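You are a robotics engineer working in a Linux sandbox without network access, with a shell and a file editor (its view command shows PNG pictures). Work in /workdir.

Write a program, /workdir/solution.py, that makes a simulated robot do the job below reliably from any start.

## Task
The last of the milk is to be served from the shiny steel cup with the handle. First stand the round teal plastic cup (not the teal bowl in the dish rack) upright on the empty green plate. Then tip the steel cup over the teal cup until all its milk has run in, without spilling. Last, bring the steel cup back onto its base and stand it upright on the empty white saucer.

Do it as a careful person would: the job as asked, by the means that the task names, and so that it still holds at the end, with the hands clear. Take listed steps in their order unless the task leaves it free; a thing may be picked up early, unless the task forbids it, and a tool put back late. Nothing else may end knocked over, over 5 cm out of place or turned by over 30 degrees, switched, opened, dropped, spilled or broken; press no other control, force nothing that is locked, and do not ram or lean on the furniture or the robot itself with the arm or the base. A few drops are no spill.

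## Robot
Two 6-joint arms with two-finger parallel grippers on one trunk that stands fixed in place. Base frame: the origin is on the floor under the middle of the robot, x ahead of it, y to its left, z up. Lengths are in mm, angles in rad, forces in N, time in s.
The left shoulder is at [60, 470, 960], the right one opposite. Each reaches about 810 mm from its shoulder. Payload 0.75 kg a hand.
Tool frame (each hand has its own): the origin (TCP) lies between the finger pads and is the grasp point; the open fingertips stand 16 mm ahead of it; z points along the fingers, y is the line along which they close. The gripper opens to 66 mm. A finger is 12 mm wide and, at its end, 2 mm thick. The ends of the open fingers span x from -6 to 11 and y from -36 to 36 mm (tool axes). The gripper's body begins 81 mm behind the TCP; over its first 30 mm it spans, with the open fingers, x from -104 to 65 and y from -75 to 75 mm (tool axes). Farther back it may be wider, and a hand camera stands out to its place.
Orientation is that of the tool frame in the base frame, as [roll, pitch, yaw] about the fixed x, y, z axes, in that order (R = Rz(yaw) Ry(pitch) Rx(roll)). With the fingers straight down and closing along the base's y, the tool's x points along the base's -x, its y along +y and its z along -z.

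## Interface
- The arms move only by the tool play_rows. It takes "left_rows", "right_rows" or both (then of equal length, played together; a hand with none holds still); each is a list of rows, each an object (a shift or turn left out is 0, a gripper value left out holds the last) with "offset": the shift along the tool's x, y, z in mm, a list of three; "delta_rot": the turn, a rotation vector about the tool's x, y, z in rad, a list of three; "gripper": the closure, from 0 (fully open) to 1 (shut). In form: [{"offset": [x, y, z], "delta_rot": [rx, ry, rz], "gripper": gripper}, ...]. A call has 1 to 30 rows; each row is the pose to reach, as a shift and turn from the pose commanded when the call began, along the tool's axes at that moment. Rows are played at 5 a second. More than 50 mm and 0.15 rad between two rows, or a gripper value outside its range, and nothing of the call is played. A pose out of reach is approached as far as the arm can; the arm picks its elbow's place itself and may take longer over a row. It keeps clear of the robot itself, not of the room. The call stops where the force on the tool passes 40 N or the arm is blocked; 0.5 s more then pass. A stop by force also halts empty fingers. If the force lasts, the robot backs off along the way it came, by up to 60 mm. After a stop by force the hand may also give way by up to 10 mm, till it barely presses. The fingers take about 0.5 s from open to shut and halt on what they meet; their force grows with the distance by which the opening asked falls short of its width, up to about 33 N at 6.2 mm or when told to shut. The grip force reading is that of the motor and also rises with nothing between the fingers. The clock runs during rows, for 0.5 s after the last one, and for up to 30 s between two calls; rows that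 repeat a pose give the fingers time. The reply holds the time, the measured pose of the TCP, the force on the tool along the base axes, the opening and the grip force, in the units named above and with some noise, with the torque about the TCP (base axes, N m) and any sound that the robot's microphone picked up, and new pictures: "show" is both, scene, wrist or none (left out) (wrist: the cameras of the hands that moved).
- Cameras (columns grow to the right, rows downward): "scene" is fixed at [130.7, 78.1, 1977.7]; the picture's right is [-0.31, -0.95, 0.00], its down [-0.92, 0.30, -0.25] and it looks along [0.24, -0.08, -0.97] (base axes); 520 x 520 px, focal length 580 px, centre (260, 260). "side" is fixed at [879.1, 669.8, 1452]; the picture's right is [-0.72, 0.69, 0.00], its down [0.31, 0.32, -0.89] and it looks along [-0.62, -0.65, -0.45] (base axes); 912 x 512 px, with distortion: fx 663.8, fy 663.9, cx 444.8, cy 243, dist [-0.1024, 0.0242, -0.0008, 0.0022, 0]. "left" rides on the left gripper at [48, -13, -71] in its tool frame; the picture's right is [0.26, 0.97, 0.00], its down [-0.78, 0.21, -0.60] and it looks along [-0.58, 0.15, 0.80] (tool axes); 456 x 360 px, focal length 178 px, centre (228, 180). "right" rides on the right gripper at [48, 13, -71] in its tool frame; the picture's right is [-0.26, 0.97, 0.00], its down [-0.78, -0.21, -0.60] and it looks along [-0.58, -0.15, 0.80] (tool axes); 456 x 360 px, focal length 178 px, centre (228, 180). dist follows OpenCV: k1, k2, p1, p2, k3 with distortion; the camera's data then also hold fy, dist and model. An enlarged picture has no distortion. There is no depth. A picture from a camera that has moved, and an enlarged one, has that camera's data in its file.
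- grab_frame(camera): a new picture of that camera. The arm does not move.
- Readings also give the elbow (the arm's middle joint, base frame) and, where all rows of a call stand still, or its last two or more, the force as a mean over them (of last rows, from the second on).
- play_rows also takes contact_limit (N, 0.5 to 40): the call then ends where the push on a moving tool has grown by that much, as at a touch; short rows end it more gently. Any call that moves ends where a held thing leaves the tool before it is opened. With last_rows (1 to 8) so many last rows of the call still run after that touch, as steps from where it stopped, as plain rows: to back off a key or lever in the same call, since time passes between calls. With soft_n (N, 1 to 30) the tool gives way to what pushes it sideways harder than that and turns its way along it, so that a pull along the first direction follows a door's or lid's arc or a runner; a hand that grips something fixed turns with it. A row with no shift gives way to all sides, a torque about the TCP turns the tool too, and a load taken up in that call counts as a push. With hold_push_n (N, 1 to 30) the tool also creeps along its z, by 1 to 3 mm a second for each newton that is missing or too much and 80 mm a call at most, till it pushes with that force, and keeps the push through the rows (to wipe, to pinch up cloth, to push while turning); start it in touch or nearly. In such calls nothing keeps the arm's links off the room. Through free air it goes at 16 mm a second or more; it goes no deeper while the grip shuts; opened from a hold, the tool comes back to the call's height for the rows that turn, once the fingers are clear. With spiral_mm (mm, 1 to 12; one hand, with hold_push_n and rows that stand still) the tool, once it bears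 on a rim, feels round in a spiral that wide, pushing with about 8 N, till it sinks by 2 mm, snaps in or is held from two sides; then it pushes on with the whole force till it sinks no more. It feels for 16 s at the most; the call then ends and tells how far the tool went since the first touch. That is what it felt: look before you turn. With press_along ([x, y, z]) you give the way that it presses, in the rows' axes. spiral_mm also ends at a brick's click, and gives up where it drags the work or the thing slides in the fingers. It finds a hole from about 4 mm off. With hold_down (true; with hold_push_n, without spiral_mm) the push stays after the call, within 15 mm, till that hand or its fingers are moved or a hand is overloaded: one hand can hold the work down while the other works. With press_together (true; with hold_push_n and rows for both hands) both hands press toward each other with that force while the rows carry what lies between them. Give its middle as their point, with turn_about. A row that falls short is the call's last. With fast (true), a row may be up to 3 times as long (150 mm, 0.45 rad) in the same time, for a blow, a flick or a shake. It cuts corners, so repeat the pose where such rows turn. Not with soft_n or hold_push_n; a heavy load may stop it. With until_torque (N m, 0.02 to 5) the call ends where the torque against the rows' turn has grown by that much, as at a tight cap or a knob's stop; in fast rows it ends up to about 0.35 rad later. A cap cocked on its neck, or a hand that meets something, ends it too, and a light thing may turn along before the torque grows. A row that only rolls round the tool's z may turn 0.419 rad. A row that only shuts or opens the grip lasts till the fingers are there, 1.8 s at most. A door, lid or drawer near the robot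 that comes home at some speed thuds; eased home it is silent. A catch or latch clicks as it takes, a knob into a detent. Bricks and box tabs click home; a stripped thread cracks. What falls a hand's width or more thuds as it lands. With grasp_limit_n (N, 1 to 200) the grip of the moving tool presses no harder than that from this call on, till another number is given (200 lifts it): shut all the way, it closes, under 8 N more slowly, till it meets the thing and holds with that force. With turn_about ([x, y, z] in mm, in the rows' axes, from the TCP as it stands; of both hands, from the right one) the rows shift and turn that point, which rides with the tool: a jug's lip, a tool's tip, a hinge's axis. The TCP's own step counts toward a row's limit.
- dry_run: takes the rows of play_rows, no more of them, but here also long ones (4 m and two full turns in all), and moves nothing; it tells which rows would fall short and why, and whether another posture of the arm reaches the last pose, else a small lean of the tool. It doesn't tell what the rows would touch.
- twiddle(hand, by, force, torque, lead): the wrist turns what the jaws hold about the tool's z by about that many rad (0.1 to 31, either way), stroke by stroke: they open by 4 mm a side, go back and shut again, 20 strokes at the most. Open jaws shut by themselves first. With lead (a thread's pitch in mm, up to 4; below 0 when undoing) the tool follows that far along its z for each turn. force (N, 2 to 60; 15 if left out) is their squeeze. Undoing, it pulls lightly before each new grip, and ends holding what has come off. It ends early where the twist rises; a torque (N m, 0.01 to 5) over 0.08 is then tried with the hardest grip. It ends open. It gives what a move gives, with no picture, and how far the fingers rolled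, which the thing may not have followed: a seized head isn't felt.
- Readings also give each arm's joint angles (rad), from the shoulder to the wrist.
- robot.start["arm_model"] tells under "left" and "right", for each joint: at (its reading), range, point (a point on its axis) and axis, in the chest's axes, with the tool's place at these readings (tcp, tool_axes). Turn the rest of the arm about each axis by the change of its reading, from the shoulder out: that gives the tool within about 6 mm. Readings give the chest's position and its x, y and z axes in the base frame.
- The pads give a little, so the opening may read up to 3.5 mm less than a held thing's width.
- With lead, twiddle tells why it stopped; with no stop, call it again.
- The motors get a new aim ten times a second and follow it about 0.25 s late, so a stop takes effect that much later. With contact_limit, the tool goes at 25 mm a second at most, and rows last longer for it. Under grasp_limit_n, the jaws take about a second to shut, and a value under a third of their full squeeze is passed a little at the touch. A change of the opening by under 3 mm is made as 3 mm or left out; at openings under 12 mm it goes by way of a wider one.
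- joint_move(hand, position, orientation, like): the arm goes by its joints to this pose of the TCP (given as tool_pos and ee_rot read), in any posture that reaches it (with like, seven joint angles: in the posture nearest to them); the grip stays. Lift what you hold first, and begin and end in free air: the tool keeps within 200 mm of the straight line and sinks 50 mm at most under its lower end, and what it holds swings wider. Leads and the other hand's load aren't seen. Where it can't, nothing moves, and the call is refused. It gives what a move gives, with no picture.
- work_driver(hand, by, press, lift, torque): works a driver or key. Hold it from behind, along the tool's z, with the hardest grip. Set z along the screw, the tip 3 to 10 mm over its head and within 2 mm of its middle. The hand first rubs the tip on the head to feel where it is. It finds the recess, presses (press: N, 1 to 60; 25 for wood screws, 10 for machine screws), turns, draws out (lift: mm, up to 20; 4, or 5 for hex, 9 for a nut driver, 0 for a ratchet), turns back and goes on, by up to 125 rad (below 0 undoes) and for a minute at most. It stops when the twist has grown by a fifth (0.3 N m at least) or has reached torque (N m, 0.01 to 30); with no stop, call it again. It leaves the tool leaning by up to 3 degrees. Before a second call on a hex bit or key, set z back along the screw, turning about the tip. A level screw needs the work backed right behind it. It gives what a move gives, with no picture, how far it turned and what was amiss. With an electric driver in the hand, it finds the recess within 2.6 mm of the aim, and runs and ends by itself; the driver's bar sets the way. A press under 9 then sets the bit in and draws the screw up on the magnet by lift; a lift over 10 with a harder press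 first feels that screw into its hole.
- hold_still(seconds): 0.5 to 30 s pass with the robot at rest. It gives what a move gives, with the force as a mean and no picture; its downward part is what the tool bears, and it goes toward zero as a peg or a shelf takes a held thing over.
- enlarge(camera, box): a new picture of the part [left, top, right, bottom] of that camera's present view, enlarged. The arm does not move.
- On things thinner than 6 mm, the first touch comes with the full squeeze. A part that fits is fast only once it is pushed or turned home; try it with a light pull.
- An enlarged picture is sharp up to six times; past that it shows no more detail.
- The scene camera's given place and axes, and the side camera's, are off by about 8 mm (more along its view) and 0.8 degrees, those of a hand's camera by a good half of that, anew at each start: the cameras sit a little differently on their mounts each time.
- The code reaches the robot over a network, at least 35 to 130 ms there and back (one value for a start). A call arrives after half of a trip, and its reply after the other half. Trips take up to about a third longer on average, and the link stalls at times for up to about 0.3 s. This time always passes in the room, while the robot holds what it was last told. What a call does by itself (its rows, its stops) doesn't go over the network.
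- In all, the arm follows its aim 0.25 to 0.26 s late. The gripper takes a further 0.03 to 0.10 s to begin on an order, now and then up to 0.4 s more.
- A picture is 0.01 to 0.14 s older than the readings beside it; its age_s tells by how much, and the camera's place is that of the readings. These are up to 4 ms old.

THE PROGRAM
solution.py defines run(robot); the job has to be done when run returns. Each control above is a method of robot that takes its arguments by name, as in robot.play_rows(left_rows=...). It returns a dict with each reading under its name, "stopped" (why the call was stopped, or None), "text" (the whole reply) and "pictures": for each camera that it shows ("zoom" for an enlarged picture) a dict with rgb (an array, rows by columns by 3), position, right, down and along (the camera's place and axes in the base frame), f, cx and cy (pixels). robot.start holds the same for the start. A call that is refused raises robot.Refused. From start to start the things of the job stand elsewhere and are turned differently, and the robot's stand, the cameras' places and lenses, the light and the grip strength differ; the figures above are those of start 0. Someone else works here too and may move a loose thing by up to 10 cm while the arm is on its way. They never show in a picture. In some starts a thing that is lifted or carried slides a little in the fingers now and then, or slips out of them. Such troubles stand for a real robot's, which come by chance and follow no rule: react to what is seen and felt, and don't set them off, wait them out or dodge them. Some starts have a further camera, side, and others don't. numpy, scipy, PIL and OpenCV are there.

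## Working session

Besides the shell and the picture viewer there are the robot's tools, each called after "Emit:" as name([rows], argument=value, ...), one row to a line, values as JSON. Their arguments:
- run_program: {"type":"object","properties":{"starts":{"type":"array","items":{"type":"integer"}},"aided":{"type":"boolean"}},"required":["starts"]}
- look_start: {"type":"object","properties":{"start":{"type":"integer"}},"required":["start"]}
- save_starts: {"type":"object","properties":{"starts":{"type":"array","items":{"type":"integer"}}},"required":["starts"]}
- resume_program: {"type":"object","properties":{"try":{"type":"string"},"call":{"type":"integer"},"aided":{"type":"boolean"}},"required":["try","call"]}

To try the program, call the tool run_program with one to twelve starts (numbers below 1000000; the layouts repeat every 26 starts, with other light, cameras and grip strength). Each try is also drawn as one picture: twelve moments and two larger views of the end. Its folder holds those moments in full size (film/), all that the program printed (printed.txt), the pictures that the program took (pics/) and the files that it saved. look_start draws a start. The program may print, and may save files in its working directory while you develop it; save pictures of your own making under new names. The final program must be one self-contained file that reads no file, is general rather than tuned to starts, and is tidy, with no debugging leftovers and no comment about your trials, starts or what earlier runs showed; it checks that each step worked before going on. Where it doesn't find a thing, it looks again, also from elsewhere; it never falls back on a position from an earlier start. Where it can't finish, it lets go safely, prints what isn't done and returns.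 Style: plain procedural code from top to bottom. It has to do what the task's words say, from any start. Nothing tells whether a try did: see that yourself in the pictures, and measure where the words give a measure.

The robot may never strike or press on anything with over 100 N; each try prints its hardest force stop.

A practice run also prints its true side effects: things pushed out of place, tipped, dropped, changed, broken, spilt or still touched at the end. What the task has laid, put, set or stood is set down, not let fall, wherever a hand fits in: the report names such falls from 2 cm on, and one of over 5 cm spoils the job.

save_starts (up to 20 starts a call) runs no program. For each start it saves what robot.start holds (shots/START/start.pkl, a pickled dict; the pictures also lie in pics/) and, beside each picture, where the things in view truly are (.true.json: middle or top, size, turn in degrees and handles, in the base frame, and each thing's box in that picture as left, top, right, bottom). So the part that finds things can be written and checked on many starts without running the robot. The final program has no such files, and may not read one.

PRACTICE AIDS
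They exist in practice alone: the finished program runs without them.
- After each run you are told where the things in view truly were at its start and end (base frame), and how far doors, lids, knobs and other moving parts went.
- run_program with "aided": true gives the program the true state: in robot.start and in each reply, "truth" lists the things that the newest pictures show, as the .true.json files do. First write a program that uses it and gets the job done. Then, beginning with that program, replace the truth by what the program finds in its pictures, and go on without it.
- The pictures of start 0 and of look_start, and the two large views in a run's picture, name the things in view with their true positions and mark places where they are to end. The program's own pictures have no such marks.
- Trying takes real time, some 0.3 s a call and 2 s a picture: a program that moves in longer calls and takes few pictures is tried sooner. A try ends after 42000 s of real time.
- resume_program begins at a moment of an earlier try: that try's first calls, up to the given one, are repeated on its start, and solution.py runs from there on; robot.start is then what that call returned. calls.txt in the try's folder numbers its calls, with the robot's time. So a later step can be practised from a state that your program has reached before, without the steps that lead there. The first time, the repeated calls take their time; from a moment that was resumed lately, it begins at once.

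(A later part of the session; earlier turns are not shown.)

```bash
cd /workdir; cat dev/p3.py | head -420
```

```text
# ---------------------------------------------------------------- grasps and plans

def rim_grip(kind, around, side, flip, slant, depth, radius, lead, price):
    """One finger inside the wall and one outside; the slant leans the hand along the wall for a longer reach."""
    (low_r, low_z), (top_r, top_z) = SHAPES[kind]["outline"][-2:]
    out, along, slant = compass(around), side * compass(around + np.pi / 2), np.radians(slant)
    down = unit((low_r - top_r) * out + (low_z - top_z) * UP)
    tip = top_z * UP + radius * out + depth * down + lead * along
    grasp = frame(tip, np.cos(slant) * down + np.sin(slant) * along, flip * np.cross(down, along))
    return {"kind": kind, "grasp": grasp @ shift([-2.5, 0, -16]), "way": (depth + 22) * down,
            "opening": 30.0 if kind == "cup" else 26.0, "side": 0, "roll": 0, "cost": price}


def handle_grip(side, swing=-0.1, pitch=POURING_PITCH):
    """One finger through the handle to bear its top bar, the other on it. Side 1 has the pot to the hand's right."""
    fingers = np.cos(pitch) * compass(side * (swing - np.pi / 2)) - np.sin(pitch) * UP
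    grasp = frame(np.array([52.2, 0, 74.9]), fingers, np.cross(fingers, HANDLE[1] - HANDLE[0]))
    return {"kind": "pot", "grasp": grasp @ shift(7 * UP), "way": 48 * fingers, "opening": 24.0,
            "side": side, "roll": side * (pitch == POURING_PITCH), "cost": 4 * (swing + 0.1) ** 2}


def rim_grips(kind):
    grips = [rim_grip(kind, around, side, flip, *shape) for around in np.radians(np.arange(0, 360, 15))
             for shape in RIM_GRIPS[kind] for side in ((1, -1) if shape[0] else (1,)) for flip in (1, -1)]
    return [grip for grip in grips if grip["grasp"][2, 0] < 0.3]


def pouring_grips():
    return [handle_grip(side, swing) for side in (1, -1) for swing in SWINGS[:-1]]


def turning_grips():
    steep = [handle_grip(side, swing, pitch) for side in (1, -1) for swing in SWINGS for pitch in TURNING_PITCHES]
    return rim_grips("pot") + steep


def approach(grip, thing):
    """The tool's poses on its way in: for a close look, at the ready and in the grasp."""
    ready = thing @ shift(-grip["way"]) @ grip["grasp"]
    back = 55 if grip["kind"] == "cup" else 32
    return [raised(ready @ shift(-back * UP), 10), ready, thing @ grip["grasp"]]


def own(grip):
    return ("pot", "handle") if grip["kind"] == "pot" else ("cup",)


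def taking_cost(hand, grip, thing):
    tools = approach(grip, thing)
    if inverse(hand, tools[-1])[3] * grip["roll"] < -0.8:
        return np.inf
    price = grip["cost"] + cost(hand, tools, own(grip) if grip["side"] else (grip["kind"],), grip["opening"])
    if price < np.inf:
        view = moved_camera(state["lens"][hand], tools[1])
        rim = project(view, at(thing, circle(*SHAPES[grip["kind"]]["outline"][-1], n=24)))
        price += 3 * np.mean(np.any((rim < 0) | (rim > view["rgb"].shape[1::-1]), axis=1)) ** 2
        price += 4 * max(1 - min(slack(inverse(hand, tool))[2] for tool in tools[1:]) / 0.4, 0) ** 2
        price += 2 * max(1 - min(room(*balls(hand, tool), own(grip)) for tool in tools) / 30, 0) ** 2
        price += sum(other == hand and steps(tool, tools[-1], 30, 0.2) == 1 for other, tool in state["failed"])
    return price


def ways_to_take(grips):
    """(cost, hand, grip) for those of the grips that an arm can take now, the cheapest first."""
    options = [(taking_cost(hand, grip, world[grip["kind"]]), hand, grip) for hand in SIDE for grip in grips]
    return sorted((o for o in options if o[0] < np.inf), key=lambda o: o[0])


def holding_cost(hand, grip, things):
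    """The cost of holding the thing up in these poses. To pour, the forearm has to stay rolled to one side."""
    tools, spare = [T @ grip["grasp"] for T in things], -overload(hand, grip, things)
    joints = np.array([inverse(hand, tool) for tool in tools])
    if spare < 0 or np.min(joints[:, 3] * grip["roll"]) < 0:
        return np.inf
    stretch = max(1 - joints[:, 2].min(), 0) / (0.4 if grip["kind"] == "cup" else 0.15)
    return cost(hand, tools, own(grip), grip["opening"]) + max(1 - spare / 25, 0) ** 2 + stretch ** 2


def in_clear_area(place):
    """The counter is known to be clear only among the places where the job's things have been seen."""
    hull = cv2.convexHull(np.float32(state["area"]))
    return place[0] > 330 and cv2.pointPolygonTest(hull, place[:2].tolist(), True) > -40


def sliding_cost(hand, grip, start, goal):
    way = between(start, goal, 25, 0.3)
    if min(body_room("pot", T) for T in way) < min(8, body_room("pot", start) - 1):
        return np.inf
    tools = [T @ grip["grasp"] for T in [start] + way] + [approach(grip, goal)[1]]
    return cost(hand, tools, own(grip), grip["opening"])


def lifting_place(hand, grip, pot, margin=6):
    """The cost and the pose to which a far pot is first drawn along the counter, so that the shoulder can lift it."""
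    for far in range(0, 200, 15):
        options = []
        for way in SLIDES:
            place = pot[:3, 3] + far * compass(way)
            goal = upright(place, yaw(pot) + bearing(place - SHOULDER[hand]) - bearing(pot[:3, 3] - SHOULDER[hand]))
            spare = -overload(hand, grip, [goal])
            if spare > margin and (far == 0 or in_clear_area(place)):
                options.append((far / 70 + sliding_cost(hand, grip, pot, goal) - min(spare, 20) / 200, goal))
        if cheapest(options)[1] is not None:
            return cheapest(options)
    return np.inf, None


def best_stand(hand, grip, dish):
    """The cost and the pose of the thing when it is stood in a dish, turned as suits the arm."""
    thing, place, options = world[grip["kind"]], world[dish][:3, 3] + WELL * UP, []
    straight = yaw(thing) - bearing(thing[:3, 3] - SHOULDER[hand]) + bearing(place - SHOULDER[hand])
    for swing in np.radians(np.arange(-180, 180, 12) if grip["side"] else np.arange(-84, 85, 12)):
        T = upright(place, straight + swing)
        options.append((holding_cost(hand, grip, [T, raised(T, 45)]) + (0.02 if grip["side"] else 0.2) * swing ** 2, T))
    return cheapest(options)


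def tipped(grasp, cup, heading, tilt, gap):
    """The pot's pose with its lip just past the cup's middle, that gap over its rim, and the gripper off the plate."""
    T = turn(-np.radians(tilt) * Y)
    T = turn((heading - bearing((T @ grasp)[:3, 2])) * UP) @ T
    place = cup + LIP_AHEAD * np.cross(UP, T[:3, 1]) - at(T, LIP)
    place[2] = cup[2] + max(SHAPES["cup"]["outline"][-1][1] + gap - at(T, skin("pot", 24))[:, 2].min(),
                            27 - np.min(at(T @ grasp, GRIPPER[:, :3])[:, 2] - GRIPPER[:, 3]))
    return shift(place) @ T


def pour_poses(grip, cup, heading):
    return [tipped(grip["grasp"], cup, heading, tilt, gap) for tilt, gap, _ in POUR[:3] + POUR[4:]]


def best_pour(hand, grip):
    """The cost of pouring, and the heading of the hand for it."""
    cup = world["cup"][:3, 3]
    headings = bearing(cup - SHOULDER[hand]) + grip["side"] * np.radians(np.arange(16, 95, 8))
    return cheapest((holding_cost(hand, grip, pour_poses(grip, cup, heading)), heading) for heading in headings)


def serving_cost(hand, grip):
    """The cost of what is left to do once the pot is held by its handle. The other hand can take over after pouring."""
    stand = best_stand(hand, grip, "saucer")[0]
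    return stand if state["poured"] else best_pour(hand, grip)[0] + min(stand, 6)


def serving_costs():
    return {(hand, side): serving_cost(hand, handle_grip(side)) for hand in SIDE for side in (1, -1)}


def free_places(kind):
    """Poses near where the thing stood in which it would touch nothing, each with a cost for how much they differ."""
    thing = world[kind]
    here = np.r_[thing[:2, 3], COUNTER]
    others = [here + far * compass(way) for way in SLIDES for far in (45, 90, 135, 200)]
    for place in [here] + [place for place in others if in_clear_area(place)]:
        for swing in np.radians(np.arange(-168, 170, 12)):
            goal = upright(place, yaw(thing) + swing)
            if body_room(kind, goal) > min(14, body_room(kind, thing) - 1):
                yield 0.15 * swing ** 2 + apart(goal, thing) / 250, goal


def with_outlook(places):
    """Adds to each of the pot's places the cost of going on from there."""
    later = serving_costs()
    for change, goal in places:
        prices = []
        for (hand, side), rest in later.items():
            grip = handle_grip(side)
            taking = taking_cost(hand, grip, goal) + max(overload(hand, grip, [goal]) + 10, 0) / 30
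            reach = (goal[:3, 3] - SHOULDER[hand])[:2]
            half_way = 8 - 3 * np.cos(yaw(goal) - bearing(reach) - 2.25 * side) + max(np.hypot(*reach) - 640, 0) / 30
            prices.append(min(rest, 30) + min(taking, half_way))
        yield change + min(prices), goal


def turning_plan():
    """The cheapest way to turn the pot on the counter till its handle is at hand: cost, and hand, grip and goal."""
    takes = ways_to_take(turning_grips())[:80]
    goals = list(with_outlook(place for place in free_places("pot") if place[0] > 0))
    plans = [(first + rest, hand, grip, goal) for first, hand, grip in takes for rest, goal in goals]
    best = (np.inf, None)
    for bound, hand, grip, goal in sorted(plans, key=lambda plan: plan[0]):
        if bound >= best[0]:
            break
        if slack(inverse(hand, goal @ grip["grasp"])).min() > 0:
            best = cheapest([best, (bound + sliding_cost(hand, grip, world["pot"], goal), (hand, grip, goal))])
    return best


# ---------------------------------------------------------------- taking, carrying and putting down

def closer_look(hand, kind, thing, reach, turned):
    """The thing as the hand's own camera sees it, provided that it stands about as was thought."""
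    tilt, strict = (0.06, 1.0) if reach > 20 else (0.045, 0.88)
    seen = sight(hand, kind, thing, reach, turned, tilt, strict=strict)
    if seen is None and not turned:
        seen = sight(hand, kind, thing, reach, True, tilt)
    if seen is None or tilt_of(seen) > 11:
        state["missed"].append(kind)
        raise Trouble(f"the {NAMES[kind]} is not where it was")
    if apart(seen, thing) > 50 or kind == "pot" and np.cos(yaw(seen) - yaw(thing)) < np.cos(0.35):
        note(kind, seen)
        state["fresh"] = kind
        raise Trouble(f"the {NAMES[kind]} does not stand as it did")
    return seen


def home_in(hand, kind, seen, tool, reach, tolerances):
    """Looks from a tool pose, given in the thing's axes, and again from the corrected one, till two looks agree."""
    for within in tolerances:
        settle(hand, seen @ tool, max(tolerances[0], 3.5))
        before, seen = seen, closer_look(hand, kind, seen, reach, True)
        if np.linalg.norm(middle(kind, seen) - middle(kind, before)) < within:
            return seen
    raise Trouble(f"the looks at the {NAMES[kind]} do not agree")


def seat_handle(hand):
    """Shuts the fingers on the handle, and anew further in or out if their opening shows that it lies badly."""
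    open_to(hand, 0, grasp_limit_n=200)
    for _ in range(3):
        short = min((opening_of(hand) - SEATED) / SPREAD, 14)
        if abs(short) < 5 or opening_of(hand) < EMPTY:
            return
        open_to(hand, 17)
        line(hand, tool_pose(hand) @ shift(short * UP), 3)
        open_to(hand, 0)
    if opening_of(hand) > SEATED + 2.5:
        raise Trouble("the finger does not get well through the handle")


def take(hand, grip):
    """Goes in by three looks, each nearer than the last, and closes the fingers."""
    kind, origin = grip["kind"], world[grip["kind"]]
    state["stood"].discard(kind)
    state["failed"].append((hand, origin @ grip["grasp"]))
    overlook([hand], middle(kind, origin), 250)
    seen = closer_look(hand, kind, origin, 45, False)
    seen = upright(seen[:3, 3], yaw(seen))
    skew = turn((yaw(origin) - yaw(seen)) * UP if kind == "cup" else 0 * UP)
    look, ready, _ = approach(grip, skew)
    for _ in range(3):
        if room(*balls(hand, seen @ look, 66.0), own(grip)) < 30:
            look = raised(look, 10)
    travel(hand, seen @ look)
    seen = home_in(hand, kind, seen, look, 32, (11, 11, 14))
    open_to(hand, grip["opening"])
    state["retreat"] = (hand, -0.3 * seen[:3, :3] @ skew[:3, :3] @ grip["way"])
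    line(hand, seen @ ready, 10)
    if kind == "cup" and ready[2, 2] > -0.8:
        # So near and so low, the camera sees too little of the wide rim to do more than tell that it is still there.
        settle(hand, seen @ ready)
        closer_look(hand, kind, seen, 12, True)
    else:
        seen = home_in(hand, kind, seen, ready, 12, (2.5, 2.5, 3.5, 5))
    thing = seen @ skew
    tool = thing @ grip["grasp"]
    state["retreat"] = (hand, -thing[:3, :3] @ grip["way"])
    line(hand, shift(0.3 * state["retreat"][1]) @ tool, 7)
    line(hand, tool, 4)
    settle(hand, tool, 3.5)
    if grip["side"]:
        seat_handle(hand)
    else:
        open_to(hand, 0, grasp_limit_n=14 if kind == "cup" else 200)
    tool = tool_pose(hand)
    thing = turn_about(tool[:3, 3], -lean(thing)) @ thing
    state["held"] = dict(grip, hand=hand, grasp=inv(thing) @ tool, level=thing[2, 3] - origin[2, 3])
    state["held"].update(width=opening_of(hand), aloft=False, sag=0)
    state["retreat"] = None
    check_hold()


def holding():
    return opening_of(state["held"]["hand"]) > EMPTY


def check_hold():
    """A handle that has slid may let the pot sag. It is gripped anew if the milk has not yet begun to run."""
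    held = state["held"]
    if not holding():
        raise Trouble(f"the {NAMES[held['kind']]} is not in the fingers")
    if held["side"] and not held["sag"] and abs(opening_of(held["hand"]) - held["width"]) > 1.2:
        held["sag"] = SAG
        if not state["poured"] and tilt_of(held_pose()) < 72:
            raise Trouble("the steel cup has slid in the fingers")


def headroom(thing):
    """How far the held thing and its arm would stay from all else, with the thing in this pose."""
    held = state["held"]
    thing = raised(thing, -held["level"] - held["sag"])
    return min(body_room(held["kind"], thing), clearance(held["hand"], thing @ held["grasp"], own(held)))


def slide(goal):
    """Moves the held pot along the counter; by the rim just clear of it where the arm can, since dragging tips it."""
    held, start = state["held"], held_pose()
    first, last = (raised(T, 0 if held["side"] else 10) for T in (start, raised(goal, held["level"])))
    way = between(start, first, 4, 1) + between(first, last, 4, 0.04)
    trace(held["hand"], [T @ held["grasp"] for T in way])
    note("pot", held_pose())
    check_hold()


def lift(goal):
    """Raises what is held a little at a time, as the arm takes up its weight, and feels that the grip still holds."""
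    held = state["held"]
    held["aloft"] = True
    for _ in range(steps(held_pose(), goal, 5 * RISE, 0.1) + 6):
        way = between(held_pose(), goal, RISE, 0.02)
        if len(way) < 4:
            return
        trace(held["hand"], [T @ held["grasp"] for T in way[:5]])
        check_hold()


def carry(goal):
    """Takes what is held to a pose, as low over the counter as the things on it allow."""
    held, start = state["held"], held_pose()
    hand, grasp, level = held["hand"], held["grasp"], held["level"] + held["sag"]
    options = []
    for height in LIFT + np.array([0, 15, 35, 60, 90]):
        first, last = (raised(T, max(COUNTER + level + height - T[2, 3], 0)) for T in (start, goal))
        first = upright(first[:3, 3], yaw(first))
        pace = np.clip(RISE * apart(first, last) / max(last[2, 3] - first[2, 3], 1), RISE, 14)
        for early in (0.5, 0.8, 0.2):
            midway = upright((first[:3, 3] + last[:3, 3]) / 2, yaw(first)) @ turn(early * rotation(inv(first) @ last))
            way = [first] + between(first, midway, pace, 0.07) + between(midway, last, pace, 0.07)
            joints = np.array([inverse(hand, T @ grasp) for T in way])
            if slack(joints).min() > -0.08 and np.abs(np.diff(joints, axis=0)).max() < 0.6:
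                tight = max(22 - min(headroom(T) for T in way[::2]), 0)
                strain = max(overload(hand, held, way[1:] or way), 0) / 3
                options.append((height / 100 + tight + strain + abs(early - 0.5), way))
    way = cheapest(options, 20)[1]
    if way is None:
        raise Trouble(f"there is no clear way for the {NAMES[held['kind']]}")
    lift(way[0])
    way = way[1:] + between(way[-1], goal, 8, 0.05)
    for k in range(0, len(way), 16):
        trace(hand, [T @ grasp for T in way[k:k + 16]])
        check_hold()
    settle(hand, goal @ grasp, 4)


def straight(hand, goal):
    """The joint angles that take the tool straight to a pose."""
    return [inverse(hand, tool) for tool in between(tool_pose(hand), goal, 6, 0.1)]


def back_off():
    """Draws the hand back the way it came, lifts it by the shoulder, and opens it."""
    (hand, way), state["retreat"] = state["retreat"], None
    out = straight(hand, shift(1.15 * way) @ tool_pose(hand))
    follow(hand, out + [out[-1] - [0, lift, 0, 0, 0, 0] for lift in (0.02, 0.045, 0.07, 0.09)])
    open_to(hand, 66)


def let_go():
    """A finger deep in the handle would jam if opened wide, so it is drawn part way out first, and felt to be free."""
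    held = state["held"]
    hand, way = held["hand"], -held_pose()[:3, :3] @ held["way"]
    state["retreat"], state["held"] = (hand, way), None
    if held["side"]:
        start, deep = tool_pose(hand), np.clip((SEATED - opening_of(hand)) / SPREAD + 9, 6, 26)
        for opening, distances in ((17, (4, deep)), (26, (deep + 12, deep + 42))):
            open_to(hand, opening)
            for distance in distances:
                follow(hand, straight(hand, raised(start @ shift(-distance * UP), 2)))
        state["retreat"] = (hand, 0.1 * way)
        open_to(hand, 0)
        if opening_of(hand) > EMPTY:
            state["retreat"], state["held"] = None, dict(held, aloft=True, sag=SAG)
            raise Trouble("the steel cup still hangs on the finger")
    else:
        open_to(hand, held["opening"] + 2)
    back_off()


def lower(spot):
    """Lowers what is held in small steps till the arm no longer sinks, and takes the push off again.

    Friction also stalls the arm, so the higher it is, the more steps have to stall. A rim tilts before it stalls one.
    """
    held = state["held"]
    hand = held["hand"]
    sink, depth = (1.4, 32) if held["side"] else (2.3, 2 if held["kind"] == "cup" else 18)
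    line(hand, raised(spot, max(held_pose()[2, 3] - spot[2, 3] - 11, -2)) @ held["grasp"], 4)
    stalled = 0.0
    for _ in range(40):
        before = held_pose()[2, 3]
        if stalled > np.clip(2 + (before - spot[2, 3]) / 5, 2.4, 6) or before < spot[2, 3] - depth:
            break
        try:
            line(hand, shift(-3 * UP) @ tool_pose(hand), 3)
        except Stopped:
            return
        stalled = max(stalled + 1 - max(before - held_pose()[2, 3], 0) / sink, 0)
    play(hand, [{"offset": (2.5 * stalled * tool_pose(hand)[2, :3]).tolist()}])


def put_down(spot):
    """Makes the thing stand before letting go. A pot that hangs askew lands early, and rights itself when loosened."""
    held = state["held"]
    lower(spot)
    if held["side"] and held["sag"] and held_pose()[2, 3] > spot[2, 3] + 9:
        open_to(held["hand"], 17)
        line(held["hand"], spot @ held["grasp"], 3)
        open_to(held["hand"], 0)
        lower(spot)
    note(held["kind"], held_pose())
    let_go()


def put_back():
    """Stands what is held on the counter, near where it was taken from, so that the job can go on from there."""
    held = state["held"]
    hand, kind, thing = held["hand"], held["kind"], held_pose()
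    if not held["aloft"]:
        put_down(upright(thing[:3, 3], yaw(thing)))
```

```bash
cd /workdir; cat dev/p3.py | tail -n +421
```

```text
        return
    places = free_places(kind)
    options = [(price + holding_cost(hand, held, [goal, raised(goal, LIFT)]), goal)
               for price, goal in (with_outlook(places) if kind == "pot" else places)]
    best = (np.inf, world[kind])
    for price, goal in sorted(options, key=lambda o: o[0]):
        if price < best[0]:
            way = [raised(T, LIFT) @ held["grasp"] for T in between(raised(thing, -held["level"]), goal, 100, 0.6)]
            best = min(best, (price + cost(hand, way, own(held), held["opening"]), goal), key=lambda o: o[0])
    spot = raised(best[1], held["level"])
    carry(raised(spot, LIFT + held["sag"]))
    put_down(spot)


# ---------------------------------------------------------------- one hand's camera guides the other hand

def post_watch(things, point, away=np.zeros(3)):
    """Brings the free hand's camera to where it will see the held thing in these poses; if it can, not along away."""
    held = state["held"]
    eye, options = OTHER[held["hand"]], []
    points, radii = map(np.concatenate, zip(*(balls(held["hand"], T @ held["grasp"]) for T in things)))
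    for heading in bearing(point - SHOULDER[eye]) + np.radians(np.arange(-75, 76, 15)):
        for pitch, distance in ((0.7, 280), (0.9, 280), (1.1, 280), (0.7, 340), (0.9, 340), (0.6, 420), (0.8, 420)):
            tool = looking(eye, heading, pitch, point, distance)
            mine, my_radii = balls(eye, tool, 66.0)
            if np.min(np.linalg.norm(mine[:, None] - points, axis=2) - my_radii[:, None] - radii) < 50:
                continue
            ray = unit(at(tool, state["lens"][eye]["position"]) - point)
            aside = np.linalg.norm(np.cross(points - point, ray), axis=1) - radii
            hidden = np.sum(np.maximum(1 - aside[(points - point) @ ray > 30] / 70, 0) ** 2) / len(things)
            price = hidden + distance / 200 + abs(pitch - 0.85) + max(compass(heading) @ away, 0)
            options.append((price + cost(eye, [tool], opening=66.0), tool))
    tool = cheapest(options)[1]
    if tool is None:
        raise Trouble("the free hand finds no place to watch from")
    travel(eye, tool)
    state["watch"] = None


def guide(base, place):
    """Sees how the held thing lies to its base, which the holding arm takes to be at place.

    Corrects the grasp for how the thing has turned in the fingers, and returns the corrected place.
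    """
    held, thing, known = state["held"], held_pose(), state["watch"]
    eye, kind = OTHER[held["hand"]], held["kind"]
    guess = raised(thing, -held["level"]) if known is None else standing(known) @ shift(-place) @ thing
    reach, strict = (65, 1.0) if known is None else (20, 0.75)
    for _ in range(2):
        seen = sight(eye, kind, guess, reach, kind == "pot", 0.12, strict=strict)
        if seen is not None:
            break
        state["missed"].append(kind)
    else:
        held["sag"] = SAG
        raise Trouble(f"the {NAMES[kind]} is not seen in the hand")
    if known is None:
        known = state["watch"] = sight(eye, base, world[base], 55, behind=(kind, seen), strict=0.85)
    elif not still_there(eye, base, known, (kind, seen)):
        known = None
    if known is None:
        moved = search_round(eye, base, world[base][:2, 3], 140)
        if moved is not None:
            note(base, moved)
        raise Trouble(f"the {NAMES[base]} is not where it was")
    relative, tool = inv(standing(known)) @ seen, tool_pose(held["hand"])
    if kind == "cup":
        relative = relative @ turn((yaw(thing) - yaw(relative)) * UP)
    thing = turn_about(tool[:3, 3], rotation(relative @ inv(thing))) @ thing
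    held["grasp"] = inv(thing) @ tool
    place = thing[:3, 3] - relative[:3, 3]
    # A picture tells least about the distance along its view, so that is weighed against the height the arm reads.
    ray = unit(middle(kind, seen) - lens(eye)["position"])
    miss = place[2] - world[base][2, 3] - held["level"]
    if abs(miss) > 32:
        raise Trouble(f"the {NAMES[kind]} is not seen where the hand holds it")
    return place - ray * miss * ray[2] / (ray[2] ** 2 + 0.8)


def stand_on(dish):
    """Stands what is held in the middle of a dish, and checks that it stays there."""
    held = state["held"]
    hand, kind = held["hand"], held["kind"]
    park(OTHER[hand])
    spot = best_stand(hand, held, dish)[1]
    if spot is None:
        raise Trouble(f"the {hand} arm does not reach the {NAMES[dish]}")
    place = world[dish][:3, 3] + held["level"] * UP
    carry(upright(place + (52 + held["sag"] / 2) * UP, yaw(spot)))
    post_watch([spot, raised(spot, 40 + held["sag"] / 2)], spot[:3, 3] + 40 * UP)
    within = 8 if kind == "cup" else 3.5
    for _ in range(5):
        place = guide(dish, place)
        spot = upright(place + WELL * UP, yaw(spot))
        if steps(held_pose(), raised(spot, 15), within + 2, 0.06) == 1 and apart(held_pose(), spot) < within:
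            break
        across = raised(spot, max(held_pose()[2, 3] - spot[2, 3] - 12, 15))
        way = between(held_pose(), across, 6, 0.04) + between(across, raised(spot, 15), 6, 1)
        trace(hand, [T @ held["grasp"] for T in way])
        settle(hand, raised(spot, 15) @ held["grasp"])
    put_down(spot)
    guess = standing(state["watch"]) @ upright(WELL * UP, yaw(spot))
    seen = sight(OTHER[hand], kind, guess, 25, kind == "pot", strict=0.85)
    if seen is None or seen[:3, 2] @ guess[:3, 2] < np.cos(0.2) or apart(seen, guess) > 0.7 * LEEWAY[kind]:
        raise Trouble(f"the {NAMES[kind]} is not seen upright in the middle of the {NAMES[dish]}")
    state["stood"].add(kind)


# ---------------------------------------------------------------- the job

def tip(cup, heading, start, end, rows):
    """Goes evenly from one (tilt, gap) over the cup to another."""
    held = state["held"]
    stages = np.linspace(start, end, rows + 1)[1:]
    trace(held["hand"], [tipped(held["grasp"], cup, heading, *stage) @ held["grasp"] for stage in stages])
    check_hold()


def pour():
    """Tips the pot low over the cup, briskly enough for a steady stream, till well past where it is empty."""
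    held = state["held"]
    hand, heading = held["hand"], best_pour(held["hand"], held)[1]
    if heading is None:
        raise Trouble(f"the {hand} arm does not reach the teal cup")
    poses = pour_poses(held, world["cup"][:3, 3], heading)
    cup = world["cup"][:3, 3] + held["level"] * UP
    carry(raised(poses[0], held["level"]))
    post_watch(poses, world["cup"][:3, 3] + 80 * UP, np.cross(UP, poses[2][:3, 1]))
    cup = guide("cup", cup)
    try:
        for start, end in zip(POUR, POUR[1:]):
            poses = pour_poses(held, world["cup"][:3, 3], heading)
            if start[0] < 70 and min(clearance(hand, T @ held["grasp"], own(held)) for T in poses) < 0:
                raise Trouble("the steel cup has turned in the fingers")
            tip(cup, heading, start[:2], end[:2], end[2])
            cup = guide("cup", cup)
            if not 70 < end[0] < 115:
                settle(hand, tipped(held["grasp"], cup, heading, *end[:2]) @ held["grasp"], 3)
        state["reading"] = state["robot"].hold_still(seconds=4)
        state["poured"] = tilt_of(held_pose()) > 112
    finally:
        if holding():
            tilt = tilt_of(held_pose())
            tip(cup, heading, (tilt, 12), (tilt, 30), 4)
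            tip(cup, heading, (tilt, 30), (0, 50), int(tilt / 4) + 1)
    if not state["poured"]:
        raise Trouble("the steel cup was not tipped far enough")


def cup_to_plate():
    takes = ways_to_take(rim_grips("cup"))[:40]
    choice = cheapest((price + best_stand(hand, grip, "plate")[0], (hand, grip)) for price, hand, grip in takes)[1]
    if choice is None:
        raise Trouble("neither arm reaches both the teal cup and the green plate")
    take(*choice)
    stand_on("plate")


def serve():
    """Takes the pot by its handle, pours if that is still to do and stands it on the saucer; or first turns it."""
    options = [(taking + lifting_place(hand, grip, world["pot"])[0] + serving_cost(hand, grip), (hand, grip))
               for taking, hand, grip in ways_to_take(pouring_grips())]
    price, choice = cheapest(options)
    if price > min(serving_costs().values()) + 1.5:
        turning_price, turning = turning_plan()
        if turning_price + 1.5 + state["turns"] < price:
            hand, grip, goal = turning
            take(hand, grip)
            state["turns"] += 1
            slide(goal)
            put_back()
            return
    if choice is None:
        raise Trouble("neither arm can take the steel cup and do the rest with it")
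    take(*choice)
    held = state["held"]
    pot = raised(held_pose(), -held["level"])
    places = [lifting_place(held["hand"], held, pot, margin) for margin in (6, -8)]
    nearer = cheapest((price + 2 * k, place) for k, (price, place) in enumerate(places))[1]
    if nearer is None:
        raise Trouble("the steel cup stands too far away to be lifted")
    if apart(nearer, pot) > 5:
        slide(nearer)
    if not state["poured"]:
        pour()
    stand_on("saucer")


def clear_hands():
    """Puts back what is still held and takes both hands away from the things."""
    if state["held"]:
        hand = state["held"]["hand"]
        open_to(hand, 0)
        if holding():
            park(OTHER[hand])
            put_back()
        else:
            let_go()
    if state["retreat"]:
        back_off()
    for hand in SIDE:
        park(hand)


def undone():
    checks = [(stands_on("cup", "plate"), "the teal cup does not stand on the green plate"),
              (state["poured"], "the milk is not poured"),
              (stands_on("pot", "saucer"), "the steel cup does not stand on the saucer")]
    return [words for done, words in checks if not done]


def give_up(robot):
    """Lets go as safely as can be: where it is held, if the thing can't be put back."""
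    for attempt in range(4):
        try:
            if attempt > 1 and state["held"]:
                thing = held_pose()
                put_down(upright(np.r_[thing[:2, 3], COUNTER + state["held"]["level"]], yaw(thing)))
            clear_hands()
            return
        except (Trouble, robot.Refused) as trouble:
            print("The hands are not yet clear, because", trouble)


def run(robot):
    world.clear()
    state.update(robot=robot, reading=robot.start, held=None, retreat=None, watch=None, poured=False, turns=0)
    state.update(area=[], missed=[], failed=[], stood=set(), fresh=None, aligned=False, strength=STRENGTH)
    state["drift"] = {hand: np.zeros(6) for hand in SIDE}
    state["lens"] = {hand: moved_camera(robot.start["pictures"][hand], inv(tool_pose(hand))) for hand in SIDE}
    state["lens"]["scene"] = robot.start["pictures"]["scene"]
    uncalibrated = list(SIDE)
    for _ in range(20):
        try:
            while uncalibrated:
                calibrate(uncalibrated.pop())
            clear_hands()
            for kind in ("plate", "saucer", "cup", "pot"):
                if kind != state["fresh"]:
                    find(kind)
            state.update(fresh=None, area=state["area"] + [T[:2, 3] for T in world.values()])
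            if not stands_on("cup", "plate"):
                cup_to_plate()
            elif undone():
                serve()
            elif milk_in_cup():
                print("Done: the milk is in the teal cup on the green plate, and the steel cup stands on the saucer.")
                return
            else:
                print("Not done: the steel cup has been emptied, but no milk is to be seen in the teal cup.")
                return
        except (Trouble, robot.Refused) as trouble:
            print("Trying again, because", trouble)
        if len(state["missed"]) > 11:
            break
    give_up(robot)
    print("Not done:", "; ".join(undone()) or "the last look at the result is missing")
```

Emit:
run_program(starts=[155,142,152,172,173,174,179,158,170,164,177,161])

```text
start 155: the program ran to its end; ended at 451 s after 318 calls; force stops 0; side effects: none; picture: runs/059_start155/film.png
truly, at the start (base frame, mm): plastic cup middle [651.0, -190.0, 925.0], turned 169.0 degrees; bread plate middle [371.0, -252.0, 911.0], turned -7.0 degrees; milk pot middle [547.0, 36.0, 942.0], turned 150.0 degrees; saucer middle [366.0, 210.0, 911.0], turned 103.0 degrees; pestle middle [620.0, 580.0, 970.0], turned -90.0 degrees; strawberry middle [625.0, 414.0, 917.0], turned -91.0 degrees; fruit dish middle [640.0, 410.0, 921.0], turned -90.0 degrees; wiping cloth middle [564.0, 250.0, 901.0], its own corners [[516.0, 351.0, 901.0], [514.0, 153.0, 901.0], [519.0, 150.0, 903.0], [517.0, 349.0, 904.0]], 53% lying open
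truly, at the end (base frame, mm): plastic cup middle [379.0, -261.0, 934.0], turned -177.0 degrees; bread plate middle [371.0, -252.0, 911.0], turned -7.0 degrees; milk pot middle [350.0, 206.0, 951.0], turned -6.0 degrees; saucer middle [366.0, 210.0, 911.0], turned 104.0 degrees; pestle middle [620.0, 580.0, 970.0], turned -90.0 degrees; strawberry middle [625.0, 414.0, 917.0], turned -91.0 degrees; fruit dish middle [640.0, 410.0, 921.0], turned -90.0 degrees; wiping cloth middle [564.0, 250.0, 901.0], its own corners [[516.0, 351.0, 901.0], [514.0, 153.0, 901.0], [519.0, 150.0, 903.0], [517.0, 349.0, 904.0]], 53% lying open; strawberry middle [657.0, 410.0, 920.0], turned -90.0 degrees
truly, parts that move: cutlery unit top drawer slides from 0 (shut) to 576 (open) mm: 0 at the start, 0 to 0 on the way, 0 at the end; blender dial turns from 0 (shut) to 120 (open) degrees: 0 at the start, 0 to 0 on the way, 0 at the end
Trying again, because the teal cup is not where it was
Trying again, because the right arm does not reach the white saucer
Done: the milk is in the teal cup on the green plate, and the steel cup stands on the saucer.

start 142: the program ran to its end; ended at 292 s after 204 calls; force stops 0; side effects: none; picture: runs/059_start142/film.png
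truly, at the start (base frame, mm): plastic cup middle [598.0, -138.0, 925.0], turned -163.0 degrees; bread plate middle [354.0, -82.0, 911.0], turned 108.0 degrees; milk pot middle [513.0, 103.0, 942.0], turned 162.0 degrees; saucer middle [307.0, 143.0, 911.0], turned -10.0 degrees; strawberry middle [625.0, 464.0, 917.0], turned -91.0 degrees; wiping cloth middle [564.0, 300.0, 901.0], its own corners [[516.0, 401.0, 901.0], [514.0, 203.0, 901.0], [519.0, 200.0, 903.0], [517.0, 399.0, 904.0]], 53% lying open; pestle middle [620.0, 630.0, 970.0], turned -90.0 degrees; fruit dish middle [640.0, 460.0, 921.0], turned -90.0 degrees; strawberry middle [657.0, 460.0, 920.0], turned -90.0 degrees
truly, at the end (base frame, mm): plastic cup middle [355.0, -79.0, 934.0], turned -143.0 degrees; bread plate middle [354.0, -82.0, 911.0], turned 108.0 degrees; milk pot middle [313.0, 156.0, 951.0], turned -91.0 degrees; saucer middle [307.0, 143.0, 911.0], turned -9.0 degrees; wiping cloth middle [564.0, 300.0, 901.0], its own corners [[516.0, 401.0, 901.0], [514.0, 203.0, 901.0], [519.0, 200.0, 903.0], [517.0, 399.0, 904.0]], 53% lying open; strawberry middle [625.0, 464.0, 917.0], turned -91.0 degrees; pestle middle [620.0, 630.0, 970.0], turned -90.0 degrees; fruit dish middle [640.0, 460.0, 921.0], turned -90.0 degrees; strawberry middle [657.0, 460.0, 920.0], turned -90.0 degrees
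truly, parts that move: blender dial turns from 0 (shut) to 120 (open) degrees: 0 at the start, 0 to 0 on the way, 0 at the end
Done: the milk is in the teal cup on the green plate, and the steel cup stands on the saucer.

start 152: the program ran to its end; ended at 343 s after 241 calls; force stops 0; side effects: none; picture: runs/059_start152/film.png
truly, at the start (base frame, mm): plastic cup middle [642.0, -126.0, 925.0], turned -164.0 degrees; bread plate middle [440.0, -105.0, 911.0], turned 30.0 degrees; milk pot middle [597.0, 123.0, 942.0], turned -127.0 degrees; saucer middle [327.0, 133.0, 911.0], turned 171.0 degrees; wiping cloth middle [564.0, 350.0, 901.0], its own corners [[516.0, 451.0, 901.0], [514.0, 252.0, 901.0], [519.0, 250.0, 903.0], [517.0, 449.0, 904.0]], 53% lying open; strawberry middle [625.0, 513.0, 917.0], turned -91.0 degrees; fruit dish middle [640.0, 510.0, 921.0], turned -90.0 degrees; pestle middle [620.0, 680.0, 970.0], turned -90.0 degrees
truly, at the end (base frame, mm): plastic cup middle [440.0, -103.0, 934.0], turned -128.0 degrees; bread plate middle [440.0, -105.0, 911.0], turned 30.0 degrees; milk pot middle [314.0, 139.0, 951.0], turned -33.0 degrees; saucer middle [327.0, 133.0, 911.0], turned 171.0 degrees; wiping cloth middle [564.0, 350.0, 901.0], its own corners [[516.0, 451.0, 901.0], [514.0, 252.0, 901.0], [519.0, 250.0, 903.0], [517.0, 449.0, 904.0]], 53% lying open; strawberry middle [625.0, 513.0, 917.0], turned -91.0 degrees; fruit dish middle [640.0, 510.0, 921.0], turned -90.0 degrees; pestle middle [620.0, 680.0, 970.0], turned -90.0 degrees; strawberry middle [657.0, 510.0, 920.0], turned -90.0 degrees; milk jug middle [657.0, 340.0, 960.0], turned 0.0 degrees
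truly, parts that move: blender dial turns from 0 (shut) to 120 (open) degrees: 0 at the start, 0 to 0 on the way, 0 at the end
Trying again, because the teal cup is not where it was
Done: the milk is in the teal cup on the green plate, and the steel cup stands on the saucer.

start 172: the program ran to its end; ended at 281 s after 200 calls; force stops 0; side effects: none; picture: runs/059_start172/film.png
truly, at the start (base frame, mm): plastic cup middle [630.0, -390.0, 925.0], turned -14.0 degrees; bread plate middle [365.0, -331.0, 911.0], turned -134.0 degrees; milk pot middle [624.0, -140.0, 942.0], turned 167.0 degrees; saucer middle [337.0, 54.0, 911.0], turned -50.0 degrees; pestle middle [620.0, 480.0, 970.0], turned -90.0 degrees; dried chilli middle [560.0, 630.0, 906.0], turned -90.0 degrees; dried chilli middle [595.0, 629.0, 904.0], turned -80.0 degrees
truly, at the end (base frame, mm): plastic cup middle [366.0, -329.0, 934.0], turned 0.0 degrees; bread plate middle [365.0, -331.0, 911.0], turned -134.0 degrees; milk pot middle [351.0, 44.0, 951.0], turned 131.0 degrees; saucer middle [337.0, 54.0, 911.0], turned -51.0 degrees; pestle middle [620.0, 480.0, 970.0], turned -90.0 degrees; dried chilli middle [560.0, 630.0, 906.0], turned -90.0 degrees; dried chilli middle [595.0, 629.0, 904.0], turned -80.0 degrees; strawberry middle [625.0, 313.0, 917.0], turned -91.0 degrees; fruit dish middle [640.0, 310.0, 921.0], turned -90.0 degrees
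Done: the milk is in the teal cup on the green plate, and the steel cup stands on the saucer.

start 173: the program ran to its end; ended at 251 s after 170 calls; force stops 0; side effects: none; picture: runs/059_start173/film.png
truly, at the start (base frame, mm): plastic cup middle [614.0, -181.0, 925.0], turned -131.0 degrees; bread plate middle [346.0, -210.0, 911.0], turned 61.0 degrees; milk pot middle [592.0, -13.0, 942.0], turned -6.0 degrees; saucer middle [320.0, 173.0, 911.0], turned -90.0 degrees; pestle middle [620.0, 580.0, 970.0], turned -90.0 degrees; strawberry middle [625.0, 414.0, 917.0], turned -91.0 degrees; fruit dish middle [640.0, 410.0, 921.0], turned -90.0 degrees; wiping cloth middle [564.0, 250.0, 901.0], its own corners [[516.0, 351.0, 901.0], [514.0, 153.0, 901.0], [519.0, 150.0, 903.0], [517.0, 349.0, 904.0]], 53% lying open
truly, at the end (base frame, mm): plastic cup middle [349.0, -210.0, 934.0], turned -110.0 degrees; bread plate middle [346.0, -210.0, 911.0], turned 61.0 degrees; milk pot middle [305.0, 174.0, 951.0], turned 10.0 degrees; saucer middle [320.0, 173.0, 911.0], turned -90.0 degrees; pestle middle [620.0, 580.0, 970.0], turned -90.0 degrees; strawberry middle [625.0, 414.0, 917.0], turned -91.0 degrees; fruit dish middle [640.0, 410.0, 921.0], turned -90.0 degrees; wiping cloth middle [564.0, 250.0, 901.0], its own corners [[516.0, 351.0, 901.0], [514.0, 153.0, 901.0], [519.0, 150.0, 903.0], [517.0, 349.0, 904.0]], 53% lying open; strawberry middle [657.0, 410.0, 920.0], turned -90.0 degrees
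truly, parts that move: cutlery unit top drawer slides from 0 (shut) to 576 (open) mm: 0 at the start, 0 to 0 on the way, 0 at the end
Done: the milk is in the teal cup on the green plate, and the steel cup stands on the saucer.

start 174: the program ran to its end; ended at 240 s after 172 calls; force stops 0; side effects: none; picture: runs/059_start174/film.png
truly, at the start (base frame, mm): plastic cup middle [597.0, -234.0, 925.0], turned -13.0 degrees; bread plate middle [371.0, -68.0, 911.0], turned -12.0 degrees; milk pot middle [607.0, 130.0, 942.0], turned 41.0 degrees; saucer middle [368.0, 294.0, 911.0], turned 12.0 degrees; wiping cloth middle [564.0, 350.0, 901.0], its own corners [[516.0, 451.0, 901.0], [514.0, 253.0, 901.0], [519.0, 250.0, 903.0], [517.0, 449.0, 904.0]], 53% lying open; strawberry middle [625.0, 514.0, 917.0], turned -91.0 degrees; fruit dish middle [640.0, 510.0, 921.0], turned -90.0 degrees; strawberry middle [657.0, 510.0, 920.0], turned -90.0 degrees; pestle middle [620.0, 680.0, 970.0], turned -90.0 degrees; milk jug middle [657.0, 340.0, 960.0], turned 0.0 degrees
truly, at the end (base frame, mm): plastic cup middle [371.0, -69.0, 934.0], turned 12.0 degrees; bread plate middle [371.0, -68.0, 911.0], turned -12.0 degrees; milk pot middle [354.0, 291.0, 951.0], turned -4.0 degrees; saucer middle [368.0, 294.0, 911.0], turned 13.0 degrees; wiping cloth middle [564.0, 350.0, 901.0], its own corners [[516.0, 451.0, 901.0], [514.0, 253.0, 901.0], [519.0, 250.0, 903.0], [517.0, 449.0, 904.0]], 53% lying open; strawberry middle [625.0, 514.0, 917.0], turned -91.0 degrees; fruit dish middle [640.0, 510.0, 921.0], turned -90.0 degrees; strawberry middle [657.0, 510.0, 920.0], turned -90.0 degrees; pestle middle [620.0, 680.0, 970.0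], turned -90.0 degrees; milk jug middle [657.0, 340.0, 960.0], turned 0.0 degrees
Done: the milk is in the teal cup on the green plate, and the steel cup stands on the saucer.

start 179: the program ran to its end; ended at 266 s after 183 calls; force stops 0; side effects: none; picture: runs/059_start179/film.png
truly, at the start (base frame, mm): plastic cup middle [607.0, -231.0, 925.0], turned -178.0 degrees; bread plate middle [398.0, -133.0, 911.0], turned -3.0 degrees; milk pot middle [587.0, 43.0, 942.0], turned -1.0 degrees; saucer middle [356.0, 215.0, 911.0], turned 172.0 degrees
truly, at the end (base frame, mm): plastic cup middle [399.0, -133.0, 934.0], turned -131.0 degrees; bread plate middle [398.0, -133.0, 911.0], turned -3.0 degrees; milk pot middle [342.0, 219.0, 951.0], turned -38.0 degrees; saucer middle [356.0, 215.0, 911.0], turned 172.0 degrees; wiping cloth middle [614.0, 300.0, 901.0], its own corners [[566.0, 401.0, 901.0], [564.0, 203.0, 901.0], [569.0, 200.0, 903.0], [567.0, 399.0, 904.0]], 53% lying open
Trying again, because the teal cup does not stand as it did
Done: the milk is in the teal cup on the green plate, and the steel cup stands on the saucer.

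start 158: the program ran to its end; ended at 291 s after 204 calls; force stops 0; side effects: none; picture: runs/059_start158/film.png
truly, at the start (base frame, mm): plastic cup middle [613.0, -105.0, 925.0], turned 4.0 degrees; bread plate middle [434.0, -158.0, 911.0], turned 86.0 degrees; milk pot middle [582.0, 72.0, 942.0], turned 153.0 degrees; saucer middle [335.0, 157.0, 911.0], turned -21.0 degrees; balm tin middle [445.0, 16.0, 1589.0], turned -90.0 degrees
truly, at the end (base frame, mm): plastic cup middle [436.0, -152.0, 934.0], turned 16.0 degrees; bread plate middle [434.0, -158.0, 911.0], turned 86.0 degrees; milk pot middle [341.0, 142.0, 951.0], turned 114.0 degrees; saucer middle [335.0, 157.0, 911.0], turned -21.0 degrees; wiping cloth middle [564.0, 350.0, 901.0], its own corners [[516.0, 451.0, 901.0], [514.0, 253.0, 901.0], [519.0, 250.0, 903.0], [517.0, 449.0, 904.0]], 53% lying open; strawberry middle [625.0, 514.0, 917.0], turned -91.0 degrees; fruit dish middle [640.0, 510.0, 921.0], turned -90.0 degrees; pestle middle [620.0, 680.0, 970.0], turned -90.0 degrees; milk jug middle [657.0, 340.0, 960.0], turned 0.0 degrees
Done: the milk is in the teal cup on the green plate, and the steel cup stands on the saucer.

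start 170: the program ran to its end; ended at 235 s after 165 calls; force stops 0; side effects: none; picture: runs/059_start170/film.png
truly, at the start (base frame, mm): plastic cup middle [536.0, -124.0, 925.0], turned 157.0 degrees; bread plate middle [351.0, -10.0, 911.0], turned -84.0 degrees; milk pot middle [546.0, 83.0, 942.0], turned -113.0 degrees; saucer middle [341.0, 324.0, 911.0], turned 177.0 degrees; wiping cloth middle [564.0, 450.0, 901.0], its own corners [[516.0, 551.0, 901.0], [514.0, 353.0, 901.0], [519.0, 350.0, 903.0], [517.0, 549.0, 904.0]], 53% lying open; milk jug middle [657.0, 440.0, 960.0], turned 0.0 degrees; strawberry middle [625.0, 614.0, 917.0], turned -91.0 degrees; fruit dish middle [640.0, 610.0, 921.0], turned -90.0 degrees
truly, at the end (base frame, mm): plastic cup middle [352.0, -10.0, 934.0], turned -165.0 degrees; bread plate middle [351.0, -10.0, 911.0], turned -84.0 degrees; milk pot middle [328.0, 324.0, 951.0], turned -35.0 degrees; saucer middle [342.0, 322.0, 911.0], turned 177.0 degrees; wiping cloth middle [564.0, 450.0, 901.0], its own corners [[516.0, 551.0, 901.0], [514.0, 353.0, 901.0], [519.0, 350.0, 903.0], [517.0, 549.0, 904.0]], 53% lying open; milk jug middle [657.0, 440.0, 960.0], turned 0.0 degrees; strawberry middle [625.0, 614.0, 917.0], turned -91.0 degrees; fruit dish middle [640.0, 610.0, 921.0], turned -90.0 degrees
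Trying again, because the steel cup is not seen upright in the middle of the white saucer
Done: the milk is in the teal cup on the green plate, and the steel cup stands on the saucer.

start 164: the program ran to its end; ended at 350 s after 245 calls; force stops 0; side effects: none; picture: runs/059_start164/film.png
truly, at the start (base frame, mm): plastic cup middle [682.0, -318.0, 925.0], turned 34.0 degrees; bread plate middle [364.0, -290.0, 911.0], turned 15.0 degrees; milk pot middle [628.0, -122.0, 942.0], turned -144.0 degrees; saucer middle [406.0, 96.0, 911.0], turned -107.0 degrees; pestle middle [620.0, 480.0, 970.0], turned -90.0 degrees; dried chilli middle [560.0, 630.0, 906.0], turned -90.0 degrees; dried chilli middle [595.0, 629.0, 904.0], turned -80.0 degrees
truly, at the end (base frame, mm): plastic cup middle [368.0, -291.0, 934.0], turned 59.0 degrees; bread plate middle [364.0, -290.0, 911.0], turned 15.0 degrees; milk pot middle [390.0, 100.0, 951.0], turned 6.0 degrees; saucer middle [406.0, 96.0, 911.0], turned -108.0 degrees; pestle middle [620.0, 480.0, 970.0], turned -90.0 degrees; dried chilli middle [560.0, 630.0, 906.0], turned -90.0 degrees; dried chilli middle [595.0, 629.0, 904.0], turned -80.0 degrees; strawberry middle [625.0, 313.0, 917.0], turned -91.0 degrees
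truly, parts that move: blender dial turns from 0 (shut) to 120 (open) degrees: 0 at the start, 0 to 0 on the way, 0 at the end
Trying again, because the teal cup is not where it was
Done: the milk is in the teal cup on the green plate, and the steel cup stands on the saucer.

start 177: the program ran to its end; ended at 407 s after 295 calls; force stops 0; side effects: none; picture: runs/059_start177/film.png
truly, at the start (base frame, mm): plastic cup middle [570.0, -224.0, 925.0], turned 50.0 degrees; bread plate middle [344.0, -278.0, 911.0], turned -51.0 degrees; milk pot middle [559.0, -52.0, 942.0], turned -143.0 degrees; saucer middle [327.0, 196.0, 911.0], turned -17.0 degrees; pestle middle [620.0, 580.0, 970.0], turned -90.0 degrees; strawberry middle [625.0, 414.0, 917.0], turned -91.0 degrees; fruit dish middle [640.0, 410.0, 921.0], turned -90.0 degrees
truly, at the end (base frame, mm): plastic cup middle [351.0, -282.0, 934.0], turned 66.0 degrees; bread plate middle [344.0, -278.0, 911.0], turned -51.0 degrees; milk pot middle [328.0, 183.0, 951.0], turned 92.0 degrees; saucer middle [327.0, 196.0, 911.0], turned -17.0 degrees; pestle middle [620.0, 580.0, 970.0], turned -90.0 degrees; strawberry middle [625.0, 414.0, 917.0], turned -91.0 degrees; fruit dish middle [640.0, 410.0, 921.0], turned -90.0 degrees; wiping cloth middle [564.0, 250.0, 901.0], its own corners [[516.0, 351.0, 901.0], [514.0, 153.0, 901.0], [519.0, 150.0, 903.0], [517.0, 349.0, 904.0]], 53% lying open; strawberry middle [657.0, 410.0, 920.0], turned -90.0 degrees; dried chilli middle [560.0, 730.0, 906.0], turned -90.0 degrees
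Trying again, because the teal cup is not where it was
Trying again, because the right arm does not reach the white saucer
Done: the milk is in the teal cup on the green plate, and the steel cup stands on the saucer.

start 161: the program ran to its end; ended at 281 s after 211 calls; force stops 0; side effects: none; picture: runs/059_start161/film.png
truly, at the start (base frame, mm): plastic cup middle [596.0, -250.0, 925.0], turned 109.0 degrees; bread plate middle [400.0, 17.0, 911.0], turned -22.0 degrees; milk pot middle [651.0, 97.0, 942.0], turned 91.0 degrees; saucer middle [449.0, 277.0, 911.0], turned 23.0 degrees; wiping cloth middle [614.0, 400.0, 901.0], its own corners [[566.0, 501.0, 901.0], [564.0, 303.0, 901.0], [569.0, 300.0, 903.0], [567.0, 499.0, 904.0]], 53% lying open
truly, at the end (base frame, mm): plastic cup middle [402.0, 19.0, 934.0], turned 153.0 degrees; bread plate middle [400.0, 17.0, 911.0], turned -22.0 degrees; milk pot middle [432.0, 266.0, 951.0], turned 11.0 degrees; saucer middle [449.0, 277.0, 911.0], turned 23.0 degrees; wiping cloth middle [614.0, 400.0, 901.0], its own corners [[566.0, 501.0, 901.0], [564.0, 303.0, 901.0], [569.0, 300.0, 903.0], [567.0, 499.0, 904.0]], 53% lying open
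Done: the milk is in the teal cup on the green plate, and the steel cup stands on the saucer.
```

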